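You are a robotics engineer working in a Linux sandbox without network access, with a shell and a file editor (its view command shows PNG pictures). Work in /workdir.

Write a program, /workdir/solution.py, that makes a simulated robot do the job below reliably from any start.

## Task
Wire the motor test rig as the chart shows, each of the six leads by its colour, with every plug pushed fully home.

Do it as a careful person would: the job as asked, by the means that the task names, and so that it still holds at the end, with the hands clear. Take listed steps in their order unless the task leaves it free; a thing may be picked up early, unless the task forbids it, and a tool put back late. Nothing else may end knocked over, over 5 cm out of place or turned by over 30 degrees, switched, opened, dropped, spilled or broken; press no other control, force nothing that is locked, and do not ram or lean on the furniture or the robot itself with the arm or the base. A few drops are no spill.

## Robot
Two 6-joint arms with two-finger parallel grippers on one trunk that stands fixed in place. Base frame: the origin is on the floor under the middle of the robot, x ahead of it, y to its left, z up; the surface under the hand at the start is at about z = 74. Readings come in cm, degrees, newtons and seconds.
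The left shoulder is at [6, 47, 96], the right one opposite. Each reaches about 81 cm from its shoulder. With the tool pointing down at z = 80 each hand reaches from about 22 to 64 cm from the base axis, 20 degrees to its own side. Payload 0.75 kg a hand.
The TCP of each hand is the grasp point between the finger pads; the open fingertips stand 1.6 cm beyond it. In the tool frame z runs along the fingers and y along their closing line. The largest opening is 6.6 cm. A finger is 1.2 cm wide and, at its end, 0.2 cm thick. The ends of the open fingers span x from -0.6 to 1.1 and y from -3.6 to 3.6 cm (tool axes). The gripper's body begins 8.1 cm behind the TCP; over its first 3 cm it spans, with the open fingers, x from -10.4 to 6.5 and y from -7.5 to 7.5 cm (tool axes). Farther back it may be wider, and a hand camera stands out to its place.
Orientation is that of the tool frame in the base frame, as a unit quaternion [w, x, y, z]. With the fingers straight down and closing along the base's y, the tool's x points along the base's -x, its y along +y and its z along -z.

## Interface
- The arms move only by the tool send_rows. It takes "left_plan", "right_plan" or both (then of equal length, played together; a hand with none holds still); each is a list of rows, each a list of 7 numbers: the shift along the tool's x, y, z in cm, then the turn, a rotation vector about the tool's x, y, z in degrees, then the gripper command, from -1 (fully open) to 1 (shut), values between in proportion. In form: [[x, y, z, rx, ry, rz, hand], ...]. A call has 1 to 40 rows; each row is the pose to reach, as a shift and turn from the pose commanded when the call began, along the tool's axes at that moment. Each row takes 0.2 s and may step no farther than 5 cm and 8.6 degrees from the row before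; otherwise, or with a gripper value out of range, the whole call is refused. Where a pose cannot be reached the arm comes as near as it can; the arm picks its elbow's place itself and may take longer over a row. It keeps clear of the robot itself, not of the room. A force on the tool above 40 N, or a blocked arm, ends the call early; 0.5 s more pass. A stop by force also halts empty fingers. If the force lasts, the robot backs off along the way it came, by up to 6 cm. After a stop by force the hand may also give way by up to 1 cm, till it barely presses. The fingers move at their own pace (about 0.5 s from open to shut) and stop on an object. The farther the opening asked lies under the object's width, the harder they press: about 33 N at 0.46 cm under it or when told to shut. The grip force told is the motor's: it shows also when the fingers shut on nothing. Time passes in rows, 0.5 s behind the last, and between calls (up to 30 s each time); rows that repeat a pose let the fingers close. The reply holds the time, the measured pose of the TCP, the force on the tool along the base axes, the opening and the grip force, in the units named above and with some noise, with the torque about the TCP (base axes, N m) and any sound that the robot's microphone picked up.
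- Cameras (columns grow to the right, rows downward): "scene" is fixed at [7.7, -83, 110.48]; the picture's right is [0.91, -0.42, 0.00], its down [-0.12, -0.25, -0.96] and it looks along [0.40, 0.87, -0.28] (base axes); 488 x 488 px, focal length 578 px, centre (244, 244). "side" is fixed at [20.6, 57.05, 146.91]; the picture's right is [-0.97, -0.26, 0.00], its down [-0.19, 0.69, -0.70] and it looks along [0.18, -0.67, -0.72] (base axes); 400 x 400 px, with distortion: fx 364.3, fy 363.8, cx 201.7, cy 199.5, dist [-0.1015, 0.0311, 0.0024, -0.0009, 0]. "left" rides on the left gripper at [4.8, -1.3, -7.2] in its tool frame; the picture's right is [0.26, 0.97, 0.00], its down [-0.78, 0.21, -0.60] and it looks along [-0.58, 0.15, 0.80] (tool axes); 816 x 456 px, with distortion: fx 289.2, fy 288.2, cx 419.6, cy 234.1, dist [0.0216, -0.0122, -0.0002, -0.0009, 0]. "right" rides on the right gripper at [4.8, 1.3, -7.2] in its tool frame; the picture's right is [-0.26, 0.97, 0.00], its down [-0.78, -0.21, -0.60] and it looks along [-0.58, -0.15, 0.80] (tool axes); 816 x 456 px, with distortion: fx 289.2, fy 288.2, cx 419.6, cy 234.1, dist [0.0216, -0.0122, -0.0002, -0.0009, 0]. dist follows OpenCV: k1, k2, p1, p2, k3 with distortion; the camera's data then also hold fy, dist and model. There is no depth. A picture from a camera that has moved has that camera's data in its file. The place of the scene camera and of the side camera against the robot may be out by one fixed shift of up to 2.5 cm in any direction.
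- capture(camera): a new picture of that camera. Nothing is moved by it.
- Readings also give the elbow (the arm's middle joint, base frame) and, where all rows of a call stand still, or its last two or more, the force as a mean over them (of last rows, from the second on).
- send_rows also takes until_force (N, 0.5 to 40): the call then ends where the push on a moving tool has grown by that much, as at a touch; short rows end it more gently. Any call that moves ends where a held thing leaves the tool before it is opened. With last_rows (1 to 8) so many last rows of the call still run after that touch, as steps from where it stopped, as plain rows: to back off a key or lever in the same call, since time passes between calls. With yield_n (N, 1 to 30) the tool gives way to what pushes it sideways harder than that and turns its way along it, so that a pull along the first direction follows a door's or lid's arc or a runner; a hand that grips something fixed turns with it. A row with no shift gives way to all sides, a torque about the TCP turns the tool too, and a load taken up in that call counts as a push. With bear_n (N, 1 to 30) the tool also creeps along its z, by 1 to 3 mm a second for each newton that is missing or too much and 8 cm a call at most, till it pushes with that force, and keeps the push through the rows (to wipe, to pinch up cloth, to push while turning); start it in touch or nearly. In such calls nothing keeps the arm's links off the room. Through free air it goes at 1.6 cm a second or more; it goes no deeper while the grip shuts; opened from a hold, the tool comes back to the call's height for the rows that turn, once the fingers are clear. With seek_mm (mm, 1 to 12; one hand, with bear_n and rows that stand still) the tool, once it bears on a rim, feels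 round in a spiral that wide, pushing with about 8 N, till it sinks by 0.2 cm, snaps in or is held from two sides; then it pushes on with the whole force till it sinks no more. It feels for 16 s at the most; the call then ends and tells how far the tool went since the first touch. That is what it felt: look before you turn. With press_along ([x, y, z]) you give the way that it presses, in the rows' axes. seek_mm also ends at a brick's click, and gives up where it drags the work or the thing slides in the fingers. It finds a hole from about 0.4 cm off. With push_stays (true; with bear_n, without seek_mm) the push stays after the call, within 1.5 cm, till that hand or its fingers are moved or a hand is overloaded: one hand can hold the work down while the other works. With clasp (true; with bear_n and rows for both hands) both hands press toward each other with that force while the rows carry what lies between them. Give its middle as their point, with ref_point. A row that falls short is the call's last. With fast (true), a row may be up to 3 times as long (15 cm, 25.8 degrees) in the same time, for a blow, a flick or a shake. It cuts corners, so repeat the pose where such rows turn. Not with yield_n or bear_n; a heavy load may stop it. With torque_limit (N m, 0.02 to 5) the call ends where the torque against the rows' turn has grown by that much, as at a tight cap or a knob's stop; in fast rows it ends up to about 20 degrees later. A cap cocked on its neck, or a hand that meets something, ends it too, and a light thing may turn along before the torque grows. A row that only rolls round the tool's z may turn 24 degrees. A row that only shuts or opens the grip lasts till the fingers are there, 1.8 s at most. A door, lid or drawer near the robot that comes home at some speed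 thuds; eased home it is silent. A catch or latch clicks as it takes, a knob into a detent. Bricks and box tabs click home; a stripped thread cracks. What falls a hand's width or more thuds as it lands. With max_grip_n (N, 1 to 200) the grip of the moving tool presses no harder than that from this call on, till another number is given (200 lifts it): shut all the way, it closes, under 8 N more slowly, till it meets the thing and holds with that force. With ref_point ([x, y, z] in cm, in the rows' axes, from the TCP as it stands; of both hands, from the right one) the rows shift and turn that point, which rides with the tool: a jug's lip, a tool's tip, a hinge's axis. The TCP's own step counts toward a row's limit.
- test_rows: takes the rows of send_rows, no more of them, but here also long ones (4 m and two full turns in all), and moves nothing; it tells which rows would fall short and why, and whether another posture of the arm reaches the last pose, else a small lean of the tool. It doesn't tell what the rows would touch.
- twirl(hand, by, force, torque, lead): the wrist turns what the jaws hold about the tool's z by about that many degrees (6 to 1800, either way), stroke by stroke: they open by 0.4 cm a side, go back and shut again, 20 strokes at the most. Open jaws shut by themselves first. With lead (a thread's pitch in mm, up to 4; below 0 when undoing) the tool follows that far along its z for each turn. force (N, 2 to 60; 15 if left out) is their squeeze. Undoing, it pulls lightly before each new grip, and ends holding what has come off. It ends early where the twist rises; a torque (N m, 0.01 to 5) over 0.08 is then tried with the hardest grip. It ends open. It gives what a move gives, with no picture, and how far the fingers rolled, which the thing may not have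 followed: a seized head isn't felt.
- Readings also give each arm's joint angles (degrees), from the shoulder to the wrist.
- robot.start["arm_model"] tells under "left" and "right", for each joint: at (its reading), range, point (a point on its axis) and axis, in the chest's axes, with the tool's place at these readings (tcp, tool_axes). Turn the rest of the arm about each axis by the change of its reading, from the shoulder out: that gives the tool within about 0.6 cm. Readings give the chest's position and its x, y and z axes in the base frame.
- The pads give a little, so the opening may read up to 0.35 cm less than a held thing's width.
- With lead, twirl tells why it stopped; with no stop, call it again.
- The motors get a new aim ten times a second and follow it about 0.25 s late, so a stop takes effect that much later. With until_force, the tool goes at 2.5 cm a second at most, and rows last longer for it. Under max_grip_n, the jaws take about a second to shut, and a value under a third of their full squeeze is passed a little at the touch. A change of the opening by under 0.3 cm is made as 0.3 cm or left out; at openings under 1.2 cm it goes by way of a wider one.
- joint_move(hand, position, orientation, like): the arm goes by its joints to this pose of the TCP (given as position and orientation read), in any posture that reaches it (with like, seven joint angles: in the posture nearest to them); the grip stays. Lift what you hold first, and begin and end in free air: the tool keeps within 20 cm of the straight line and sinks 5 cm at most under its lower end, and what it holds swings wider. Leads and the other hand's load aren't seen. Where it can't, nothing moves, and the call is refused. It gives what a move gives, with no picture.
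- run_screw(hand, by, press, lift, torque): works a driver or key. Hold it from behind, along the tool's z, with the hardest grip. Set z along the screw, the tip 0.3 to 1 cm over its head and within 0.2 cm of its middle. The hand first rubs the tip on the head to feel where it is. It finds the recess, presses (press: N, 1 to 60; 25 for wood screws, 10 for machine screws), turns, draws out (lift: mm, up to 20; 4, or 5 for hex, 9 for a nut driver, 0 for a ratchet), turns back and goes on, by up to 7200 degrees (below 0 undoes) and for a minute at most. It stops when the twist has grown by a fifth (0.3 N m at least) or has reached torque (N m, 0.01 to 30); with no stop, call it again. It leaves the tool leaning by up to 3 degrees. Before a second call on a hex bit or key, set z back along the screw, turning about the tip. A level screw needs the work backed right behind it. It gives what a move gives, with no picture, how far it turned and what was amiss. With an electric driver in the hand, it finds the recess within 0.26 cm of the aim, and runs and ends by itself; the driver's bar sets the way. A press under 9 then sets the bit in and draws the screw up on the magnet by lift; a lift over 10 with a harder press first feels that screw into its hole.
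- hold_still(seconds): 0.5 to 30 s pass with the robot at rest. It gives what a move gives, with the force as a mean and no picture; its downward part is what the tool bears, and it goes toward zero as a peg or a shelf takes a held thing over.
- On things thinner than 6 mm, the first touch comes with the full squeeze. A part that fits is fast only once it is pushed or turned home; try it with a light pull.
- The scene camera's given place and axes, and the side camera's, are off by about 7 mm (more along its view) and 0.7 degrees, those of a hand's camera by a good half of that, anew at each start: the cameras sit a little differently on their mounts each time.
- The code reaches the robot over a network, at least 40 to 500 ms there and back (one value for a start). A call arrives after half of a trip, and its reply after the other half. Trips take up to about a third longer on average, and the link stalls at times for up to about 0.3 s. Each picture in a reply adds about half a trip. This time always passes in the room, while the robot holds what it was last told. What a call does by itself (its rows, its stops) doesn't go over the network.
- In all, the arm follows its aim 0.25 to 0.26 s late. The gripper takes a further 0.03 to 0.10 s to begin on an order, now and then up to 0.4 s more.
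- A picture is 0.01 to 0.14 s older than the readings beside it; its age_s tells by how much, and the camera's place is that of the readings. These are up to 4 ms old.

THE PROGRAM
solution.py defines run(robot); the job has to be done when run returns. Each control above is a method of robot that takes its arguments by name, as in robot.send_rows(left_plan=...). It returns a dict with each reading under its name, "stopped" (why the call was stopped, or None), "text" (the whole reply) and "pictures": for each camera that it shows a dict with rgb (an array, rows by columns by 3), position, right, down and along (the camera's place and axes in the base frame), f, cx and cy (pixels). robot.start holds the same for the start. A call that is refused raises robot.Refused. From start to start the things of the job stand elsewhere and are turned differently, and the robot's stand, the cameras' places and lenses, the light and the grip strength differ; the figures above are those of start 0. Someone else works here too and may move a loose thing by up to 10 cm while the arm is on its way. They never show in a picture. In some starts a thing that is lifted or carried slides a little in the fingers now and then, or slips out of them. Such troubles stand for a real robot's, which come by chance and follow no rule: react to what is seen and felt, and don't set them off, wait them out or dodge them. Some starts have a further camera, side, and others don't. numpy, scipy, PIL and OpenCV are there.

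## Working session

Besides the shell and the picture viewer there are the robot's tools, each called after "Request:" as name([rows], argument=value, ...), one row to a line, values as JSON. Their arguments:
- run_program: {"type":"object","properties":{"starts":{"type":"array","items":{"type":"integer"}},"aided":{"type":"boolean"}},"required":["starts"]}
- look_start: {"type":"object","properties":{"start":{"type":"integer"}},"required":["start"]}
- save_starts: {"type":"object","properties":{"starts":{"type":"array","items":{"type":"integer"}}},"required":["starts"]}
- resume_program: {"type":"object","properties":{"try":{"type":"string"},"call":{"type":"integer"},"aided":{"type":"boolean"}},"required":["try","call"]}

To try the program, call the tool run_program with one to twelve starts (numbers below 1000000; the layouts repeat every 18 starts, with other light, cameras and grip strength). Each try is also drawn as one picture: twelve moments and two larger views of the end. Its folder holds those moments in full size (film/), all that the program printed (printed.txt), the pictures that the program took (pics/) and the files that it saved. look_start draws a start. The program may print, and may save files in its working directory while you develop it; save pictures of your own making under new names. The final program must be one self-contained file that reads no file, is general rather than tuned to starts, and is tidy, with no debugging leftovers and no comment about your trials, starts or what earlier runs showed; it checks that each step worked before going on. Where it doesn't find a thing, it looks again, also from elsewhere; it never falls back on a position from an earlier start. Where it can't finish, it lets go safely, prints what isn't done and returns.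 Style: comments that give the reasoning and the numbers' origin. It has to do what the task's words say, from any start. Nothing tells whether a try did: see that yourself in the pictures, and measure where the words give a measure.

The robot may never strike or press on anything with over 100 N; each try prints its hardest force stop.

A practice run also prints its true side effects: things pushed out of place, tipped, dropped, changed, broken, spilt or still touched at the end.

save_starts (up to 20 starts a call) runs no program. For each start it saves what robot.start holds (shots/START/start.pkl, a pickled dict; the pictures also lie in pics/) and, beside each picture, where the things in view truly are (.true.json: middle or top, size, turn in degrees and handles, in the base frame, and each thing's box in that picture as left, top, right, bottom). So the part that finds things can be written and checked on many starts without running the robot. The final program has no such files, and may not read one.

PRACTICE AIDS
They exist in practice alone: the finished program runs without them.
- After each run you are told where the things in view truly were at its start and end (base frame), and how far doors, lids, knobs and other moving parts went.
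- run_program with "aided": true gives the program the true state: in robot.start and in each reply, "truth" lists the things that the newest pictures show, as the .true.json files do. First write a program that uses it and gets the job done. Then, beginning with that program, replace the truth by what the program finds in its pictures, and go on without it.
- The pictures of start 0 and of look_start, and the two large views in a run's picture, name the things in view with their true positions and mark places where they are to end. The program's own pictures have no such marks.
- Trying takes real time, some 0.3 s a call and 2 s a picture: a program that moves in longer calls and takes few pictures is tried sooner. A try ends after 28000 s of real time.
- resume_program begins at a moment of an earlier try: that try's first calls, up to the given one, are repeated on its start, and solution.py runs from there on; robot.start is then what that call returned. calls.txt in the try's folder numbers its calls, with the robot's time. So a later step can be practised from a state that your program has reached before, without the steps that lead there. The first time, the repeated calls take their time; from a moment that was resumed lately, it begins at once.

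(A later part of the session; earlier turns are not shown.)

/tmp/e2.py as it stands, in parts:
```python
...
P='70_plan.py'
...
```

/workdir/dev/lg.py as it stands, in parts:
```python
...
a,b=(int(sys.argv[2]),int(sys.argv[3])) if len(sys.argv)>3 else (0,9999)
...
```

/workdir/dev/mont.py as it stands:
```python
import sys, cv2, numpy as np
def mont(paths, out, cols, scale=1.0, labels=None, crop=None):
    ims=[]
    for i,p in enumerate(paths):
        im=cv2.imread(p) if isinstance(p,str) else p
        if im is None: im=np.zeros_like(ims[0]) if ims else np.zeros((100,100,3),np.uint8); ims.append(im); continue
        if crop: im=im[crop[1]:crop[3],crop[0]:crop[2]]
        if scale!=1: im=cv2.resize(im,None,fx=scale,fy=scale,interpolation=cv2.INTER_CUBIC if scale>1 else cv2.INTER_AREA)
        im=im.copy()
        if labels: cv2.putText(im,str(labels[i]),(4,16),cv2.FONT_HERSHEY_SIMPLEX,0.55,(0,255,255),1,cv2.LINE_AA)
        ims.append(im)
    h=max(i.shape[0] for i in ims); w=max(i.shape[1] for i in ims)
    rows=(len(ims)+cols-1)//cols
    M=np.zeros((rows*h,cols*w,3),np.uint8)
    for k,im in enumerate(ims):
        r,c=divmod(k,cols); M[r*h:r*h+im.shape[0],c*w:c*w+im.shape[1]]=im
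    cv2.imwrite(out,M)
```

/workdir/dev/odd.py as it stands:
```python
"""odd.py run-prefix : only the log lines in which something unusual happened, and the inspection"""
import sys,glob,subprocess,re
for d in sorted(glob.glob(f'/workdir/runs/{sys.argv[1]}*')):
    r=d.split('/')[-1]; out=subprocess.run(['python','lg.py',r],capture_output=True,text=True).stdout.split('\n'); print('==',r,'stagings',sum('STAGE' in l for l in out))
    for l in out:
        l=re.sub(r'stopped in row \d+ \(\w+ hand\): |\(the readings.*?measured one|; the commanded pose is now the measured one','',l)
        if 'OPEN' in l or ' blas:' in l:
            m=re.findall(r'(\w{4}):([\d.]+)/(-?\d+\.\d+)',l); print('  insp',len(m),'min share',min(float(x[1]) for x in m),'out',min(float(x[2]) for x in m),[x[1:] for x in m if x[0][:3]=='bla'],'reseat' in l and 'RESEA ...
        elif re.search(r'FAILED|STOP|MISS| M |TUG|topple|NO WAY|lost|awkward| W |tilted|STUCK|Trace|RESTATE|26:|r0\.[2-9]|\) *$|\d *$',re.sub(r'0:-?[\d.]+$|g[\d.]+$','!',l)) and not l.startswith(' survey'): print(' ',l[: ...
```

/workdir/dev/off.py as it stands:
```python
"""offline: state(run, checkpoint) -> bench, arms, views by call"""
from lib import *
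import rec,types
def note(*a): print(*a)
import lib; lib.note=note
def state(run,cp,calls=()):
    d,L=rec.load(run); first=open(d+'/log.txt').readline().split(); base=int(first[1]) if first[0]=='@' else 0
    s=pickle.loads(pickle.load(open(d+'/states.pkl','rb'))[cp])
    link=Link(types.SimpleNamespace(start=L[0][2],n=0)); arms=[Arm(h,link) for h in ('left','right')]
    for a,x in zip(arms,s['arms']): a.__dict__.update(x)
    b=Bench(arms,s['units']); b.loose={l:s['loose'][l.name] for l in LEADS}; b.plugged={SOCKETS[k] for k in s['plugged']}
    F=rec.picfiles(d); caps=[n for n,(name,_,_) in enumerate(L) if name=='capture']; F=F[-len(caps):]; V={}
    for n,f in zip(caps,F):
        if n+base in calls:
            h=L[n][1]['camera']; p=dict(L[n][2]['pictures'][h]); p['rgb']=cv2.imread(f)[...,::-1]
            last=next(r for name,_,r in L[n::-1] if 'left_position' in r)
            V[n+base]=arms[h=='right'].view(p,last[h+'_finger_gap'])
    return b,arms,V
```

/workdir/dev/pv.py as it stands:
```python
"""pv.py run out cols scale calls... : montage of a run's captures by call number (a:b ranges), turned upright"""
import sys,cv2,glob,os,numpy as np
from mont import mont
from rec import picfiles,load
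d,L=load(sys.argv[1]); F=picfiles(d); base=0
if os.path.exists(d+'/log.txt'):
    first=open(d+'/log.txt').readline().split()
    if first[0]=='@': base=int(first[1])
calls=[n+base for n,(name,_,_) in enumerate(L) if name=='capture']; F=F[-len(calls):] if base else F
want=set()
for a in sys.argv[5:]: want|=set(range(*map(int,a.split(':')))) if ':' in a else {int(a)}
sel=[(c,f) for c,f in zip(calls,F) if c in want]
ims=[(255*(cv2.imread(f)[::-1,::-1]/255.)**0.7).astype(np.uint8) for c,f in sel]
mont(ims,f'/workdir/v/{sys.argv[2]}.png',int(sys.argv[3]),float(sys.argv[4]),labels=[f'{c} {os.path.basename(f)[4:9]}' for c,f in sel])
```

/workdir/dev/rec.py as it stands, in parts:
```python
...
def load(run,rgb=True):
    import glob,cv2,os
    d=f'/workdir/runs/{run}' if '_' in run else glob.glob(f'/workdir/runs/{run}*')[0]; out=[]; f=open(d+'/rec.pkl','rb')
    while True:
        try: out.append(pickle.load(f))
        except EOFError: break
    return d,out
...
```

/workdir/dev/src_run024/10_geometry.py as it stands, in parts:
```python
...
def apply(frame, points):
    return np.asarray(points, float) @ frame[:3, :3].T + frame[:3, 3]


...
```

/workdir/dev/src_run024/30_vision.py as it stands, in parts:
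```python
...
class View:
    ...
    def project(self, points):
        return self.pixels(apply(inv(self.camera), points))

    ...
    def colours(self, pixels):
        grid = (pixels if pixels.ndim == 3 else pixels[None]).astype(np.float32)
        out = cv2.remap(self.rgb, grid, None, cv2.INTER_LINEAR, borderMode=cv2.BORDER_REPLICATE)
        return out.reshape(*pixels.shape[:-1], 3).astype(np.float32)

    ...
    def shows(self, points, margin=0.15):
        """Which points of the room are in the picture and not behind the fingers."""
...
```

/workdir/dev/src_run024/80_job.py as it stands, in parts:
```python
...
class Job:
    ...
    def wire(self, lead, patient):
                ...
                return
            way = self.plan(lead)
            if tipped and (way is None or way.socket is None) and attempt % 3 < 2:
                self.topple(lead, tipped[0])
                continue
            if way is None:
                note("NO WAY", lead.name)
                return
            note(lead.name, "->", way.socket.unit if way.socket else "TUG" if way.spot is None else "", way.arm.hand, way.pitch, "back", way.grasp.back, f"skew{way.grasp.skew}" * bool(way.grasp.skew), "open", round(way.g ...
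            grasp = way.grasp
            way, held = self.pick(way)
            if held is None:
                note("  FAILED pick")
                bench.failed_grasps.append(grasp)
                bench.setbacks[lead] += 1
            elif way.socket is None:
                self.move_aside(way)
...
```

```bash
cd /workdir/dev; export OMP_NUM_THREADS=1; sed -i 's/skew{way.grasp.skew}/skew{way.grasp.skew:.0f}/; s/"covered" \* bool(way.grasp.draw),/"covered" * bool(way.grasp.draw) + "SKIM" * way.grasp.skims,/' src/80_job.py; python lg.py 024_start108 | cut -c1-330
```

```text
 survey [True, True] [51.62 -4.24 73.86] [ 0.37  0.45 -0.11 -3.57  1.46 -4.56] [ 2.36  0.48 -0.44 -3.86 -2.5  -3.54]
@47 blue1(43,5 27°)(46,1 34°) | Z motor L30 | h0.98. g1.6 i0.95 a0.95 s0.85 A.. 8:0.48 14:0.88*
@67 blue1(49,2 30°) | driver R30 | h0.98. g1.6 i0.95 a0.95 s0.89 A... 8:0.5 14:0.96*
@89 red1(40,17 -12°)(39,12 -12°) | X motor L30 | h0.98. g1.6 i0.97 a0.96 s0.84 A... 8:0.34 14:0.87*
@111 red1(40,11 -42°) | L10 b4.1 o1.3 covered STAGE [45.45 7.67] -25 | h0.88.. g0.4
@125 red1(45,8 -27°) | driver L30 | h0.98. g1.6 i0.97 a0.97 s0.81 A.... 8:0.34 14:0.78 20:0.91*
@149 green1(43,22 -4°)(43,28 -4°) | Y motor L20 | h0.99.. g1.6 i0.96 a0.92 s0.86 A.. 8:0.54 14:0.95*
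@170 green1(43,22 -5°) | driver L30 | h0.98. g1.6 i0.96 a0.96 s0.77 A... 8:0.45 14:0.94*
@191 yellow3(44,-6 -63°)(38,-10 -80°) | probe R30 o2.3 | h0.75... g1.2 i0.82 a0.78 s0.82 A..... 8:0.64 14:1.43 20:1.66*
@222 yellow1(49,-5 -66°) | TUG L10 b11.1 o1.6 r0.05 covered |..... g0.24
@240 yellow5(48,1 -28°) | L10 b5.1 o1.3 r0.03 covered STAGE [40.87 13.61] 69 | h0.55^12... g0.2
@268 yellow1(41,12 59°) | driver R33 o2.3 | h0.83^8.. g1.2 i0.81 a0.76 s0.7 A... 8:0.85 14:1.66*
@292 white1(41,-24 -35°)(44,-20 -35°) | jog unit R30 | h0.86.... g1.6 i0.66 a0.72 s0.77 A.... 8:0.54 14:0.96*
@317 white1(45,-20 22°) | R10 b3.6 o1.7 covered STAGE [ 44.41 -24.34] 12 | h0.79. g0.48
@330 white1(44,-24 21°) | driver R20 | h0.95... d0.30 g1.6 i0.63 a0.65 s0.72 A.. 8:0.37 14:0.81*
@353 black1(45,-33 -16°)(44,-39 -17°) | driver R30 o2.3 | h0.79. g1.2 i0.69 a0.67 s0.62 A.. 8:0.49 14:0.81 20:1.1*
@374 black1(44,-38 -50°) | supply R20 o2.3 | h0.86. d0.26 g1.2 i0.68 a0.56 s0.96 A.. 8:0.48 14:0.98*
@394 s0.84 blas:0.49/0.03 s0.77 whij:0.89/0.0 s0.76 yelp:0.95/0.02 s0.56 blad:0.42/0.06 s0.7 whid:0.91/-0.1 s0.68 yeld:0.98/-0.02 s0.87 blud:0.96/-0.03 s0.77 gred:0.0/-0.0 s0.67 redd:0.95/-0.03 s0.67 bluZ:0.93/0.0 s0.7 redX:0.94/-0.0 s0.7 greY:0.87/-0.06 s0.88 whid:0.98/-0.15.. reseat white driver 1.6 14:0.87
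@429 green8(47,-7 -92° r-85)
@466 green1(47,-8 -87°) | TUG L10 b8.6 skew127.57701438691242 o1.6 covered |.. d0.27 g0.0 FAILED pick
@495 green1(46,-7 -87° r57) | TUG L10 b15.1 o1.6 covered |... g0.0 FAILED pick
@508 green1(45,-7 -84° r-27) | TUG L10 b9.6 o1.6 covered |.... g0.0 FAILED pick
@522 green1(45,-6 -84° r-27) | L10 b8.1 o1.3 r0.28 covered STAGE [36.55 0.55] -72 | h0.3 FAILED pick
@531 green1(45,-6 -86° r-26) | TUG L10 b9.1 o1.6 covered |. g0.0 FAILED pick
@542 green1(45,-6 -86° r-26) | TUG L10 b19.1 o1.6 r0.05 covered |.... d0.30 g0.0 FAILED pick
@558 green1(44,-6 -85° r-27) | L10 b7.6 o1.3 covered STAGE [39.54 1.59] -61 | h0.31 FAILED pick
@567 s0.83 blas:0.48/0.02 s0.8 whij:0.88/-0.0 s0.77 yelp:0.96/0.01 s0.67 blad:0.76/0.03 s0.71 whid:0.95/-0.07 s0.72 yeld:0.98/-0.02 s0.86 blud:0.97/-0.02 s0.75 gred:0.0/-0.0 s0.73 redd:0.96/-0.01 s0.68 bluZ:0.96/0.01 s0.68 redX:0.93/0.01 s0.7 greY:0.88/-0.06
@594 green6(44,-6 -78° r34). d0.57 topple left 30 1.0 [-0.1  -1.13  0.48  0.97  0.42 -0.27]
@614 green1(46,-5 -59° r-61)
@620 green1(46,-5 -61° r-87) | L10 b7.1 o1.3 r0.17 covered STAGE [38.05 0.57] -67 | h0.26 FAILED pick
@627 green1(46,-5 -54°) | L10 b8.1 o1.3 r0.01 covered STAGE [38.04 1.57] -65 | h0.44^19 FAILED pick
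@636 green1(46,-5 -55°) | L10 b7.6 o1.3 r0.04 covered STAGE [36.57 -0.45] -73 | h0.41^17 FAILED pick
@645 green1(46,-5 -54°) | L10 b8.1 o1.3 r0.3 covered STAGE [36.52 2.55] -69 | h0.44^18 FAILED pick
@654 green1(46,-5 -54°) | L10 b7.6 o1.3 r0.32 covered STAGE [36.54 1.55] -70 | h0.44^18 FAILED pick
@663 green1(46,-5 -54°) | L10 b6.6 o1.3 r0.23 covered STAGE [45.56 -0.33] -50 | h0.45^21 FAILED pick
@670 s0.83 blas:0.48/0.03 s0.79 whij:0.88/-0.0 s0.76 yelp:0.95/0.0 s0.6 blad:0.73/0.07 s0.73 whid:0.91/-0.06 s0.73 yeld:0.98/-0.01 s0.86 blud:0.95/-0.02 s0.76 gred:0.0/-0.0 s0.76 redd:0.96/-0.02 s0.7 bluZ:0.92/-0.0 s0.73 redX:0.94/-0.0 s0.72 greY:0.92/-0.04
@697 green1(46,-5 -53°) | L10 b7.1 o1.3 r0.41 covered STAGE [36.55 0.55] -72 | h0.43^19 FAILED pick
@705 green1(46,-5 -53°) | TUG L10 b14.1 o1.6 covered |.... d0.28 g0.0 FAILED pick
@719 green1(45,-5 -65°) | L10 b7.1 o1.3 covered STAGE [35.07 -0.47] -78 | h0.5^20 FAILED pick
@728 green1(44,-5 -67°) | L10 b6.6 o1.3 r0.04 covered STAGE [33.61 -3.5 ] -88 | h0.43^20 FAILED pick
@737 green1(44,-5 -68°) | L10 b7.6 o1.3 r0.23 covered STAGE [33.52 2.5 ] -80 | h0.45^17 FAILED pick
@746 green1(44,-5 -68°) | L10 b8.1 o1.3 r0.27 covered STAGE [36.57 -0.45] -73 | h0.35 FAILED pick
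@755 green1(44,-5 -68°) | L10 b6.6 o1.3 r0.33 covered STAGE [39.52 2.59] -59 | h0.51^19..... d0.22 g0.0 FAILED pick
@773 green1(44,-5 -72° r60)..... d0.64 topple left 30 1.0 [-0.29 -1.26  0.2   0.69  0.24  0.55]
@788 s0.89 blas:0.48/0.03 s0.79 whij:0.88/-0.0 s0.76 yelp:0.95/0.01 s0.56 blad:0.69/0.07 s0.72 whid:0.92/-0.06 s0.75 yeld:0.98/-0.0 s0.86 blud:0.96/-0.02 s0.75 gred:0.0/0.0 s0.74 redd:0.96/-0.01 s0.69 bluZ:0.93/-0.01 s0.7 redX:0.94/-0.0 s0.74 greY:0.89/-0.06
@815 green1(45,-5 -58°) | L10 b7.1 o1.3 r0.66 covered STAGE [36.54 1.55] -70 | h0.33 FAILED pick
@839 green1(45,-5 -58°) | TUG L10 b8.6 skew-0.26972607422761996 o1.6 covered |.. g0.16
@870 green2(42,-1 -72°) | driver L25 b1.0 skew12 o2.6 covered | h0.56^19 tilted None FAILED pick
@879 green1(42,-1 -78° r37).. d0.52 topple left 10 1.0 [-0.15 -0.32 -0.01  0.19  0.2   0.1 ]
@889 green1(44,-1 -73°) | driver L11 b2.0 o2.3 r0.11 covered | h0.22 FAILED pick
@894 green1(44,-1 -68°) | driver L11 r0.01 covered | h0.3 FAILED pick
@899 green1(44,-1 -68°) | L10 b8.1 o1.3 r0.32 covered STAGE [35.04 1.52] -76 | h0.4 FAILED pick
@906 green1(44,-1 -71°) | L20 r0.32 covered STAGE [38.07 -0.43] -68 | h0.2 FAILED pick
@913 s0.84 blas:0.51/0.04 s0.78 whij:0.9/0.01 s0.79 yelp:0.96/0.01 s0.56 blad:0.45/0.08 s0.73 whid:0.93/-0.05 s0.73 yeld:0.98/-0.01 s0.85 blud:0.96/-0.02 s0.76 gred:0.0/-0.0 s0.71 redd:0.96/-0.01 s0.66 bluZ:0.94/-0.01 s0.68 redX:0.94/0.0 s0.71 greY:0.91/-0.01 s0.84 blas:0.51/0.04 s0.79 whij:0.89/0.0 s0.77 yelp:0.94/0.0 s0.55 bla
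```

```bash
cd /workdir/dev; python lg.py 024_start96 | cut -c1-330 | sed -n '10,70p'
```

```text
@274 green1(40,-2 -41°) | driver R25 | h0.96.. d0.24 g1.59 i0.54 AGAIN0.97(0.01,0.21,-18.08) a0.97 s0.85 A..... 8:0.35 14:0.91*
@300 yellow1(44,-28 5°)(43,-23 5°) | driver R30 o2.3 | h0.92. g1.17 i0.97 a0.97 s0.88 A.. 8:0.81 14:1.51*
@320 yellow1(44,-28 1°) | probe R20 o2.3 | h0.94. g1.17 i0.95 a0.96 s0.77 A.. 8:0.85 14:1.5*
@340 white1(45,-33 8° r-86)(45,-38 -14° r67)
@342 black1(46,-45 -29°)(41,-49 -29°) | driver R30 o2.3 | h0.86.. g1.17 i0.84 a0.79 s0.91 A. 8:0.59 14:1.08*
@362 black1(41,-48 -48°) | supply R20 o2.3 | h0.88.. g1.17 i0.76 a0.72 s0.99 A.. 8:0.59 14:0.98*
@383 red28 | TUG L20 b8.6 skew-45.564943034790566 o1.6 covered |.. g0.0 FAILED pick
@463 red28 | TUG L20 b8.6 skew-50.21264312061328 o1.6 covered |.. g0.0 FAILED pick
@543 red28 | TUG L20 b8.6 skew-40.550283049989275 o1.6 covered |.. g0.0 FAILED pick
@623 red28 | TUG R20 b8.6 skew-45.05137564988989 o1.6 covered |.. g0.03 FAILED pick
@704 red28 | TUG L20 b8.6 skew-38.593601102563454 o1.6 r0.3 covered |. g0.0 FAILED pick
@784 red28 | TUG R10 b8.6 skew-54.50818585951402 o1.6 covered |..... g0.3
@869 red28 | TUG R30 b8.6 skew-31.650508500916292 o1.6 covered |..... g0.0 FAILED pick
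@954 red28 | TUG R30 b8.6 skew-33.91399434744494 o1.6 covered |.. g0.0 FAILED pick
@1036 white2(44,-32 15°)(45,-36 -15°) | R10 b1.0 o2.3 r0.26 STAGE [ 43.78 -26.16] 22 | h0.74... g1.59
@1053 white3(44,-36 -14°)(42,-28 48°) | TUG R0 b11.6 o1.6 covered |.. g0.21
@1068 white2(40,-37 6°)(39,-34 22°) | R0 b5.6 o1.3 covered STAGE [ 42.27 -27.15] 21 | h0.67.. g0.18
@1085 white3(41,-28 15°)(39,-38 -47°) | driver R30 skew-12 o3.0 | h0.92.. g1.59 i0.54 AGAIN0.69(0.64,-0.32,17.61) awkward 26.032036312294778 [  38.7    32.31  121.67 -119.56   34.35  151.05] True FAILED insert
@1108 white2(41,-28 12°)(39,-37 -53°) | driver R30 skew-12 o3.0 | h0.93.. g1.59 STOP 1120 stopped in row 2 (right hand): the held thing left the tool; the commanded pose is now the measured one lost 0.0 FAILED insert
@1122 white4(42,-28 3°)(39,-37 -51°) | driver R35 | h0.89.. g1.59 i0.77 a0.74 s0.81 A... 8:0.36 14:0.8*
@1150 white1(39,-37 -59°) | jog unit R20 b1.0 | h0.8. g1.59 i0.68 a0.72 s0.87 A.. 8:0.45 14:0.88*
@1170 s0.81 blas:0.51/0.02 s0.75 whij:0.85/-0.0 s0.75 yelp:0.93/0.02 s0.59 blad:0.74/-0.01 s0.67 whid:0.88/-0.07 s0.69 yeld:0.97/-0.03 s0.84 blud:0.98/-0.03 s0.84 gred:0.95/-0.02 s0.82 redd:0.95/-0.0 s0.68 bluZ:0.96/0.05 s0.71 redX:0.9/-0.31 s0.69 greY:0.93/0.05 s0.82 redX:0.99/-0.27.. reseat red X motor 1.59 14:0.67 20:0.78*
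@1205 s0.79 blas:0.57/0.02 s0.73 whij:0.86/-0.01 s0.74 yelp:0.97/0.01 s0.59 blad:0.74/-0.03 s0.66 whid:0.91/-0.08 s0.68 yeld:0.99/-0.03 s0.85 blud:0.97/-0.04 s0.85 gred:0.96/-0.03 s0.85 redd:0.95/-0.01 s0.66 bluZ:0.94/0.06 s0.69 redX:0.94/-0.04 s0.69 greY:0.91/0.03 OPEN [] t 2036.2 call 1232 real 2550 cpu 294 
```

```bash
cd /workdir/dev; export OMP_NUM_THREADS=1; python lg.py 024_start96 | cut -c1-430 | sed -n '1,9p'; python - <<'E'
import rec
for r in ('024_start96','024_start108'):
    d,L=rec.load(r); print([(n,x.get('heard')) for n,(_,_,x) in enumerate(L) if x.get('heard')])
E
python odd.py 024 | grep -v "^  @\(4[2-9]\|[5-9][0-9]\|1[0-9][0-9]\)[0-9] \(green\|red28\)" | cut -c1-250
```

```text
 survey [True, True] [ 51.31 -20.19  74.05] [-0.26  0.17 -0.43  1.3   0.28 -0.49] [ 0.17  0.04 -0.11 -0.92  0.75  0.21]
@47 blue1(46,-12 2°)(46,-17 2°) | driver R30 | h0.98..... g1.59 i0.96 a0.96 s0.87 A..... 8:0.43 14:0.9*
@74 blue1(46,-12 2°) | Z motor R30 | h0.98.. g1.59 i0.96 a0.96 s0.82 A... 8:0.38 14:0.96*
@96 red1(46,1 -17°)(44,-5 -18°) | X motor L30 | h0.96.... g1.59 i0.45 AGAIN0.98(-0.09,-0.14,-16.45) a0.97 s0.86 A.. 8:0.3 14:0.82 20:1.29 STOP 120 stopped in row 4 (left hand): the force on the tool passed its limit at 40 N (the readings are from after the stop); the commanded pose is now the measured one W W lost 0.0 FAILED insert
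@123 red4(44,-4 -17°) | R10 b6.1 o1.3 covered STAGE [43.85 -9.16] -9 | h0.8.. g0.24
@146 red3(43,-9 -13°) | driver R30 | h0.98.. g1.59 i0.96 a0.97 s0.88 A... 8:0.38 14:0.98*
@173 red28
@235 green1(47,17 -24°)(45,12 -24°) | Y motor L25 | h0.98.. g1.59 i0.93 a0.94 s0.83 A.... 8:0.43 14:0.91*
@259 green1(45,12 12°) | L20 b2.0 o2.3 STAGE [40.88 -2.14] -37 | h0.97.. d0.21 g1.59
[(72, 'snap'), (94, 'snap'), (171, 'snap'), (257, 'snap'), (298, 'snap'), (318, 'snap'), (338, 'snap'), (360, 'snap'), (381, 'snap'), (1148, 'snap'), (1168, 'snap'), (1203, 'snap')]
[(65, 'snap'), (87, 'snap'), (109, 'snap'), (147, 'snap'), (168, 'snap'), (189, 'snap'), (220, 'snap'), (265, 'pop'), (290, 'snap'), (315, 'snap'), (351, 'snap'), (372, 'snap'), (392, 'snap')]
== 024_start101 stagings 2
  @253 white1(40,-27 1°)(40,-21 1°) | jog unit R30 | h0.9.... g1.6 i0.61 AGAIN0.73(0.54,-0.28,17.22) awkward 29.148059086529624 [  32.     30.28  128.72 -132.76   35.11  160.66] True FAILED insert
  insp 14 min share 0.62 out -0.16 [('0.62', '-0.03'), ('0.75', '-0.05')] RESEAT 
  insp 12 min share 0.52 out -0.06 [('0.52', '-0.06'), ('0.77', '-0.04')]  OPEN [] t 692.7 call 450 real 1054 cpu 42 
== 024_start103 stagings 3
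  @210 green1(38,-7 -87°) | driver R25 skew24 o3.1 r0.03 covered | h0.96..... g3.1 FAILED pick
  @293 white1(48,-31 16°)(46,-26 15°) | jog unit R15 | h0.95^7 tilted 18.... g1.58 i0.79 a0.81 s0.79 A... 8:0.53 14:0.92*
  @333 white1(46,-21 36°) | driver R20 | h0.94^11 tilted 19. g1.58 i0.67 a0.69 s0.82 A.... 8:0.39 14:0.77*
  insp 13 min share 0.46 out -0.16 [('0.59', '-0.0'), ('0.46', '0.05')] RESEAT 
  insp 12 min share 0.56 out -0.05 [('0.56', '0.01'), ('0.59', '0.06')]  OPEN [] t 831.1 call 470 real 1207 cpu 44 
== 024_start105 stagings 8
  @380 white1(52,-28 -13°) | R10 b7.6 o1.3 r0.51 covered STAGE [ 50.65 -32.37] -32 | h0.76... d0.30 g0.26
  @411 white1(50,-32 -33°) | jog unit R25 | h0.95 tilted 19.... g1.58 i0.76 a0.75 s0.87 A.. 8:0.5 14:0.91*
  insp 12 min share 0.62 out -0.07 [('0.62', '0.01'), ('0.79', '0.03')]  OPEN [] t 897.3 call 507 real 1276 cpu 58 
== 024_start108 stagings 20
  @222 yellow1(49,-5 -66°) | TUG L10 b11.1 o1.6 r0.05 covered |..... g0.24
  insp 13 min share 0.0 out -0.15 [('0.49', '0.03'), ('0.42', '0.06')] RESEAT 
  insp 12 min share 0.0 out -0.07 [('0.48', '0.02'), ('0.76', '0.03')]  
  insp 12 min share 0.0 out -0.06 [('0.48', '0.03'), ('0.73', '0.07')]  
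  insp 12 min share 0.0 out -0.06 [('0.48', '0.03'), ('0.69', '0.07')]  
  insp 24 min share 0.0 out -0.05 [('0.51', '0.04'), ('0.45', '0.08'), ('0.51', '0.04'), ('0.74', '0.06')]  OPEN [('green', 'driver')] t 1836.7 call 967 real 2735 cpu 350 
== 024_start114 stagings 6
  @127 red1(43,-9 -30°) | driver R30 | h0.99^7 tilted 23.. g1.6 i0.97 a0.97 s0.87 A.... 8:0.49 14:0.94*
  @256 white1(45,-38 -12° r64)(45,-33 -171° r-90)
  @313 white3(46,-37 -9°)(43,-28 51°) | driver R25 b1.0 skew12 o2.6 r0.07 | h0.92^12 tilted 13.. g1.6 i0.85 a0.83 s0.85 A... 8:0.49 14:0.95*
  @341 white1(48,-36 -11°) | R10 b4.1 o1.3 r0.23 covered STAGE [ 45.17 -41.17] -30 | h0.87. g0.42
  @354 white1(45,-40 154° r31)
  @373 white1(45,-40 -35°) | jog unit R15 b2.0 skew24 o3.5 r0.05 | h0.36 FAILED pick
  @377 white1(45,-40 -34° r55) | R20 o2.3 r0.24 STAGE [ 43.66 -45.17] -39 | h0.43 FAILED pick
  @382 white1(45,-40 -35°) | R20 b1.0 o2.3 r0.24 STAGE [ 40.66 -44.15] -43 | h0.5^-7.. g1.6
  @396 white1(41,-43 -60°) | jog unit R27 b2.0 | h0.84^7 tilted 13... g1.6 i0.68 a0.71 s0.81 A. 8:0.49 14:0.96*
  insp 12 min share 0.61 out -0.07 [('0.61', '0.03'), ('0.71', '-0.07')]  OPEN [] t 770.8 call 445 real 1185 cpu 65 
== 024_start121 stagings 4
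  @298 white1(48,-31 16°)(46,-26 15°) | jog unit R15 | h0.95 tilted 19... g1.57 i0.78 a0.78 s0.81 A.. 8:0.7 14:0.91*
  @335 white1(46,-21 36°) | driver R20 | h0.95^11 tilted 19. d0.23 g1.57 i0.69 a0.69 s0.84 A.. 8:0.17 14:0.34 W i0.66 a0.66 s0.82 A.... 8:0.38 14:0.81*
  insp 13 min share 0.63 out -0.11 [('0.63', '-0.01'), ('0.79', '-0.11'), ('0.68', '0.03')] RESEAT 
  insp 12 min share 0.61 out -0.04 [('0.61', '-0.02'), ('0.76', '0.04')]  OPEN [] t 745.5 call 477 real 1143 cpu 46 
== 024_start87 stagings 7
  @253 green1(39,-8 -91°) | driver R30 skew12 o3.0 | h0.98.... d0.41 g1.61 i0.93 a0.94 s0.78 A..... 8:0.84* 14:0.98
  @368 white1(51,-28 -12°) | R10 b8.1 o1.3 r0.6 covered STAGE [ 50.6 -32.3] -32 | h0.77... d0.36 g0.22
  insp 12 min share 0.51 out -0.06 [('0.51', '0.02'), ('0.79', '0.01')]  OPEN [] t 799.5 call 492 real 1222 cpu 56 
== 024_start89 stagings 2
  @199 green1(41,-2 -66°) | driver R25 skew24 o3.5 | h0.96^9 tilted 26... g1.6 i0.96 a0.95 s0.86 A... 8:0.43 14:1.01*
  @273 white1(41,-31 12°)(40,-26 11°) | jog unit R15 | h0.95^7 tilted 13. g1.6 i0.85 a0.81 s0.76 A... 8:0.19 14:0.25 W i0.84 a0.84 s0.71 A.. 8:0.49 14:0.9*
  insp 13 min share 0.6 out -0.1 [('0.6', '-0.01'), ('0.74', '-0.02')] RESEAT 
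  insp 12 min share 0.67 out -0.08 [('0.67', '-0.0'), ('0.77', '-0.0')]  OPEN [] t 759.5 call 454 real 1068 cpu 44 
== 024_start90 stagings 2
  insp 12 min share 0.56 out -0.06 [('0.56', '0.01'), ('0.62', '0.03')]  OPEN [] t 555.7 call 370 real 921 cpu 38 
== 024_start92 stagings 2
  @133 red1(50,-3 -32°) | driver R30 skew24 o3.5 | h0.98^7 tilted 28... g1.59 i0.97 awkward 0.81180008596953 [ 43.23  66.99  30.   -11.8   70.94  47.13] True MISS 152 [-1.78 -0.66 -3.16 -1.6  -1.37 -3.03] [  0.23 -10.25  14.18  -1.45  -5.    -0.83] M
  @155 RESTATE [ 0.43 -0.22  0.33  0.67 -0.07 -0.64]  axes: [[1.0, 0.0, 0.0], [0.0, 1.0, 0.0], [0.0, 0.0, 1.0]] red1(52,-4 -17°) | driver R38 | h0.97.. g1.59 i0.91 a0.92 s0.9 A.. 8:0.47 14:0.96*
  @177 green1(40,8 -7°)(41,14 -7°) | Y motor L30 | h0.98.. g1.59 STOP 188 the held thing left the tool lost 0.0 FAILED insert
  @231 green1(43,-7 -67°) | driver R25 | h0.96^8 tilted 22... g1.59 i0.98 a0.97 s0.86 A... 8:0.47 14:0.96*
  @326 white4(46,-25 31°) | driver R20 | h0.96^7 tilted 18. g1.59 i0.8 a0.79 s0.81 A.. 8:0.49 14:0.92*
  insp 12 min share 0.66 out -0.06 [('0.66', '-0.03'), ('0.78', '-0.04')]  OPEN [] t 684.5 call 420 real 1005 cpu 42 
== 024_start96 stagings 4
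  @96 red1(46,1 -17°)(44,-5 -18°) | X motor L30 | h0.96.... g1.59 i0.45 AGAIN0.98(-0.09,-0.14,-16.45) a0.97 s0.86 A.. 8:0.3 14:0.82 20:1.29 STOP 120 the force on the tool passed its limit at 40 N  W W lost 0.0 FAILED insert
  @173 red28
  @340 white1(45,-33 8° r-86)(45,-38 -14° r67)
  @383 red28 | TUG L20 b8.6 skew-45.564943034790566 o1.6 covered |.. g0.0 FAILED pick
  @1036 white2(44,-32 15°)(45,-36 -15°) | R10 b1.0 o2.3 r0.26 STAGE [ 43.78 -26.16] 22 | h0.74... g1.59
  @1053 white3(44,-36 -14°)(42,-28 48°) | TUG R0 b11.6 o1.6 covered |.. g0.21
  @1085 white3(41,-28 15°)(39,-38 -47°) | driver R30 skew-12 o3.0 | h0.92.. g1.59 i0.54 AGAIN0.69(0.64,-0.32,17.61) awkward 26.032036312294778 [  38.7    32.31  121.67 -119.56   34.35  151.05] True FAILED insert
  @1108 white2(41,-28 12°)(39,-37 -53°) | driver R30 skew-12 o3.0 | h0.93.. g1.59 STOP 1120 the held thing left the tool lost 0.0 FAILED insert
  insp 13 min share 0.51 out -0.31 [('0.51', '0.02'), ('0.74', '-0.01')] RESEAT 
  insp 12 min share 0.57 out -0.08 [('0.57', '0.02'), ('0.74', '-0.03')]  OPEN [] t 2036.2 call 1232 real 2550 cpu 294 
== 024_start99 stagings 3
  @197 green1(44,-7 -61°) | driver R25 | h0.9^8 tilted 22..... g1.6 i0.95 a0.95 s0.84 A... 8:0.37 14:1.0*
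  @309 white1(50,-27 41°) | driver R20 | h0.85^7 tilted 23... g1.6 i0.82 a0.87 s0.83 A. 8:0.38 14:0.93*
  insp 13 min share 0.63 out -0.13 [('0.63', '-0.01'), ('0.66', '-0.13'), ('0.67', '-0.03')] RESEAT 
  insp 12 min share 0.55 out -0.06 [('0.55', '-0.02'), ('0.73', '0.0')]  OPEN [] t 699.6 call 442 real 990 cpu 48 
```

```bash
cd /workdir/dev; export OMP_NUM_THREADS=1; python pv.py 024_start108 a 3 0.7 191:200 222:226 240:252 268:272 292:295
```

```text
(no output)
```

View /workdir/v/a.png

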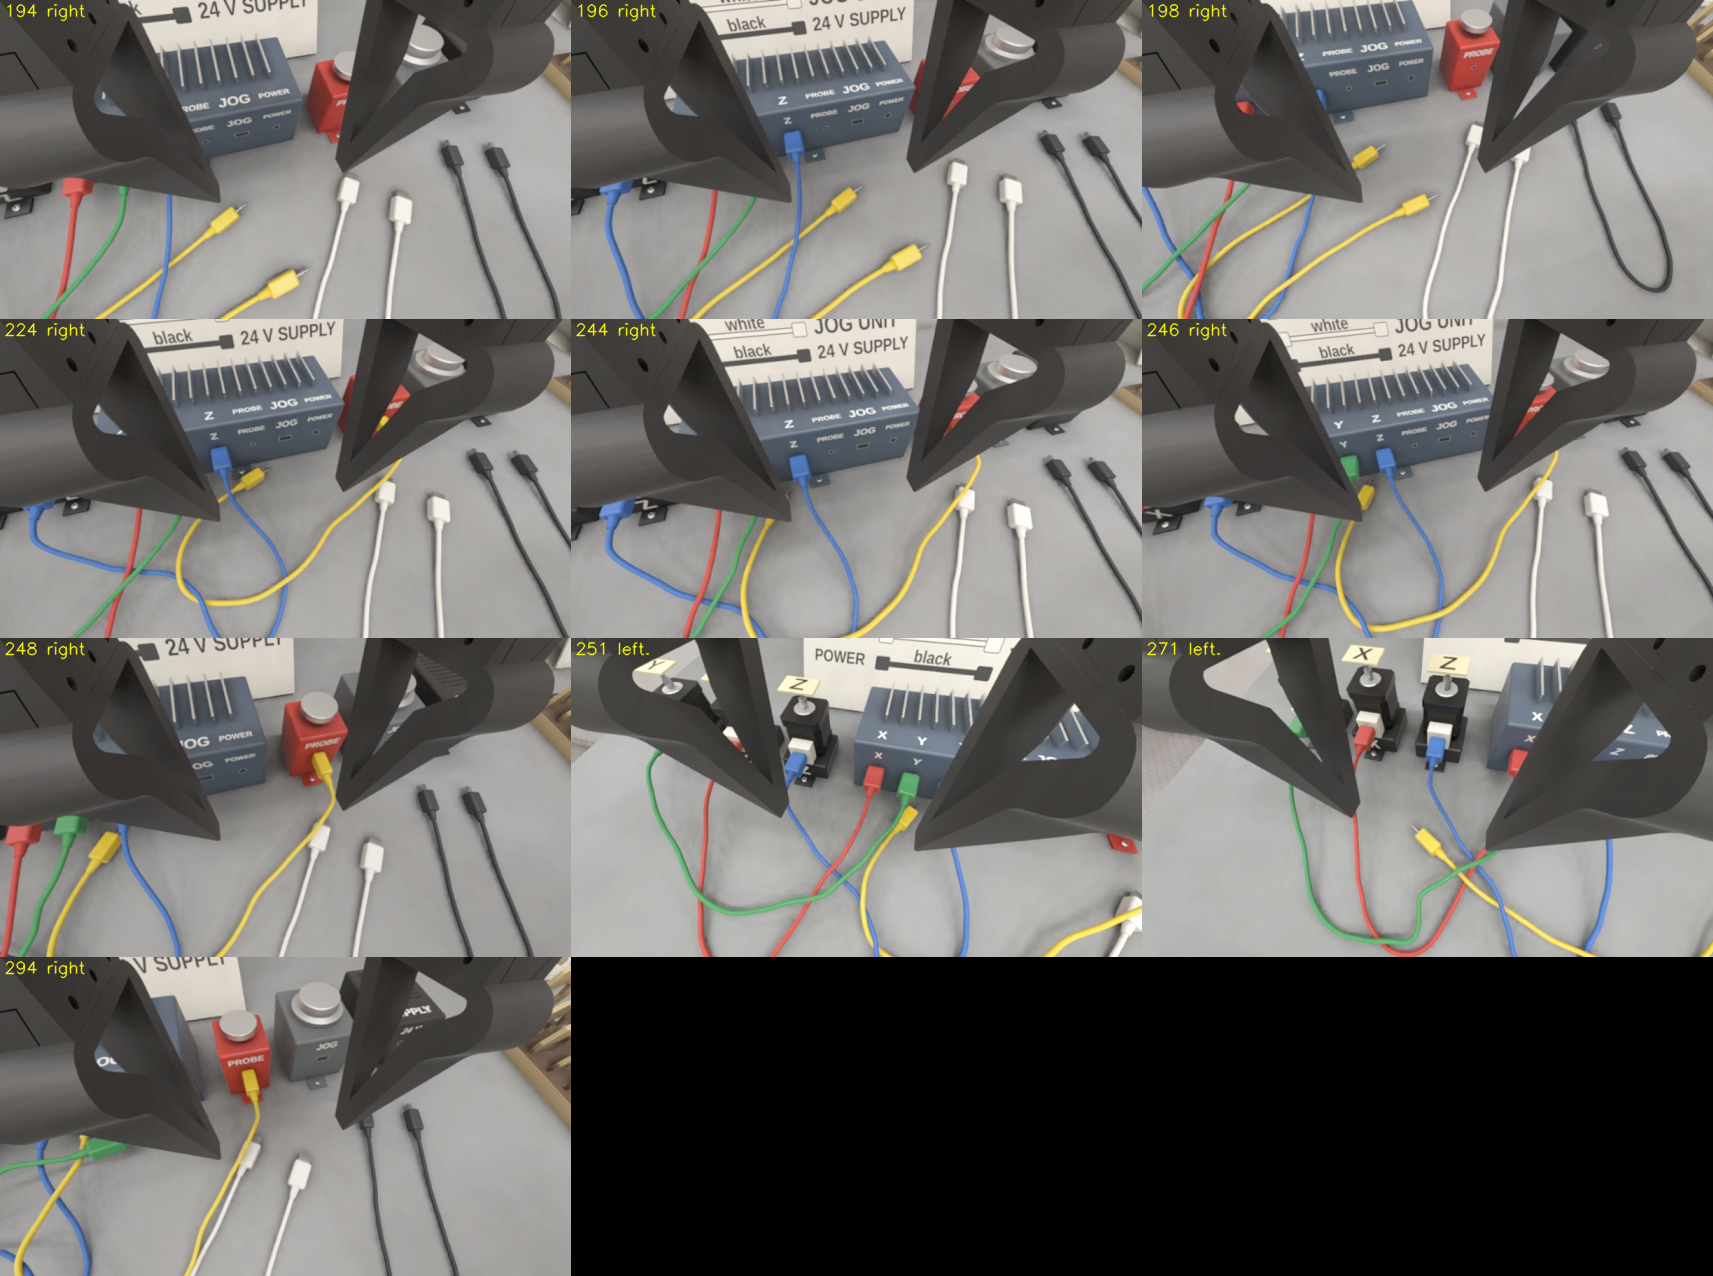

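```bash
cd /workdir/dev; export OMP_NUM_THREADS=1; cat > cr1.py <<'E'
from off import *
import sys
ims=[];lab=[]
for run,pt in (('024_start108',(-21,-2)),('024_start90',(-21,-2)),('024_start87',(-21,4)),('024_start96',(-19,-17)),('024_start103',(-19,13)),('024_start92',(-20,16))):
    b,arms,V=state(run,47,range(48)); p=apply(b.row,[*pt,0.4])
    vs=sorted([v for v in V.values() if v.shows(p+np.array([[0,0,0],[3,3,0],[-3,-3,0],[3,-3,0],[-3,3,0]]),0.1).sum()>=4],key=lambda v:norm(v.camera[:3,3]-p))
    for v in vs[:2]:
        S=24; y,x=np.meshgrid(np.arange(9,-9,-1/S),np.arange(9,-9,-1/S)); P=apply(b.row,np.stack([x+pt[0],y+pt[1],0*x+0.4],-1))
        ims.append(v.colours(v.project(P.reshape(-1,3)).reshape(*x.shape,2))[...,::-1].astype(np.uint8)); lab.append(run[9:])
mont(ims,'/workdir/v/a.png',4,1.0,labels=lab)
E
python cr1.py; python lg.py 024_start90 | cut -c1-150 | sed -n '2,12p'
```

```text
@47 blue1(43,5 27°)(46,1 34°) | Z motor L30 | h0.95. g1.59 i0.96 a0.96 s0.87 A.. 8:0.51 14:1.0*
@67 blue1(49,2 30°) | driver R30 | h0.98... g1.59 i0.96 a0.95 s0.81 A... 8:0.28 14:0.86*
@91 red1(40,17 -12°)(39,12 -12°) | X motor L30 | h0.98. g1.59 i0.96 a0.96 s0.84 A.... 8:0.45 14:0.95*
@114 red1(40,11 -42°) | L10 b3.6 o1.7 r0.01 covered STAGE [42.43 15.51] -12 | h0.89.. g0.57
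@128 red1(42,14 -30°) | driver L30 skew12 o3.0 | h0.98.. g1.59 i0.97 a0.97 s0.8 A... 8:0.32 14:0.91*
@151 green1(43,22 -4°)(44,28 -3°) | Y motor L35 | h0.95.. g1.59 i0.89 a0.92 s0.88 A... 8:0.47 14:1.03*
@173 green1(43,22 -6°) | driver L30 b2.0 | h0.97. g1.59 i0.97 a0.96 s0.72 A.. 8:0.39 14:0.79 20:0.93*
@194 yellow4(44,-6 -65°)(38,-11 -84°) | driver R25 skew12 o2.6 | h0.95. g1.2 i0.86 a0.85 s0.85 A.. 8:0.76 14:1.4*
@221 yellow1(39,-13 -65°) | probe R30 o2.3 | h0.83... g1.17 i0.83 a0.8 s0.84 A.. 8:0.65 14:1.47*
@243 white1(41,-24 -35°)(44,-20 -35°) | jog unit R30 | h0.95.. g1.59 i0.64 a0.67 s0.74 A... 8:0.52 14:0.96*
@265 white1(45,-20 25°) | R10 b3.6 o1.7 covered STAGE [ 45.99 -23.45] 14 | h0.88.. g0.52
```

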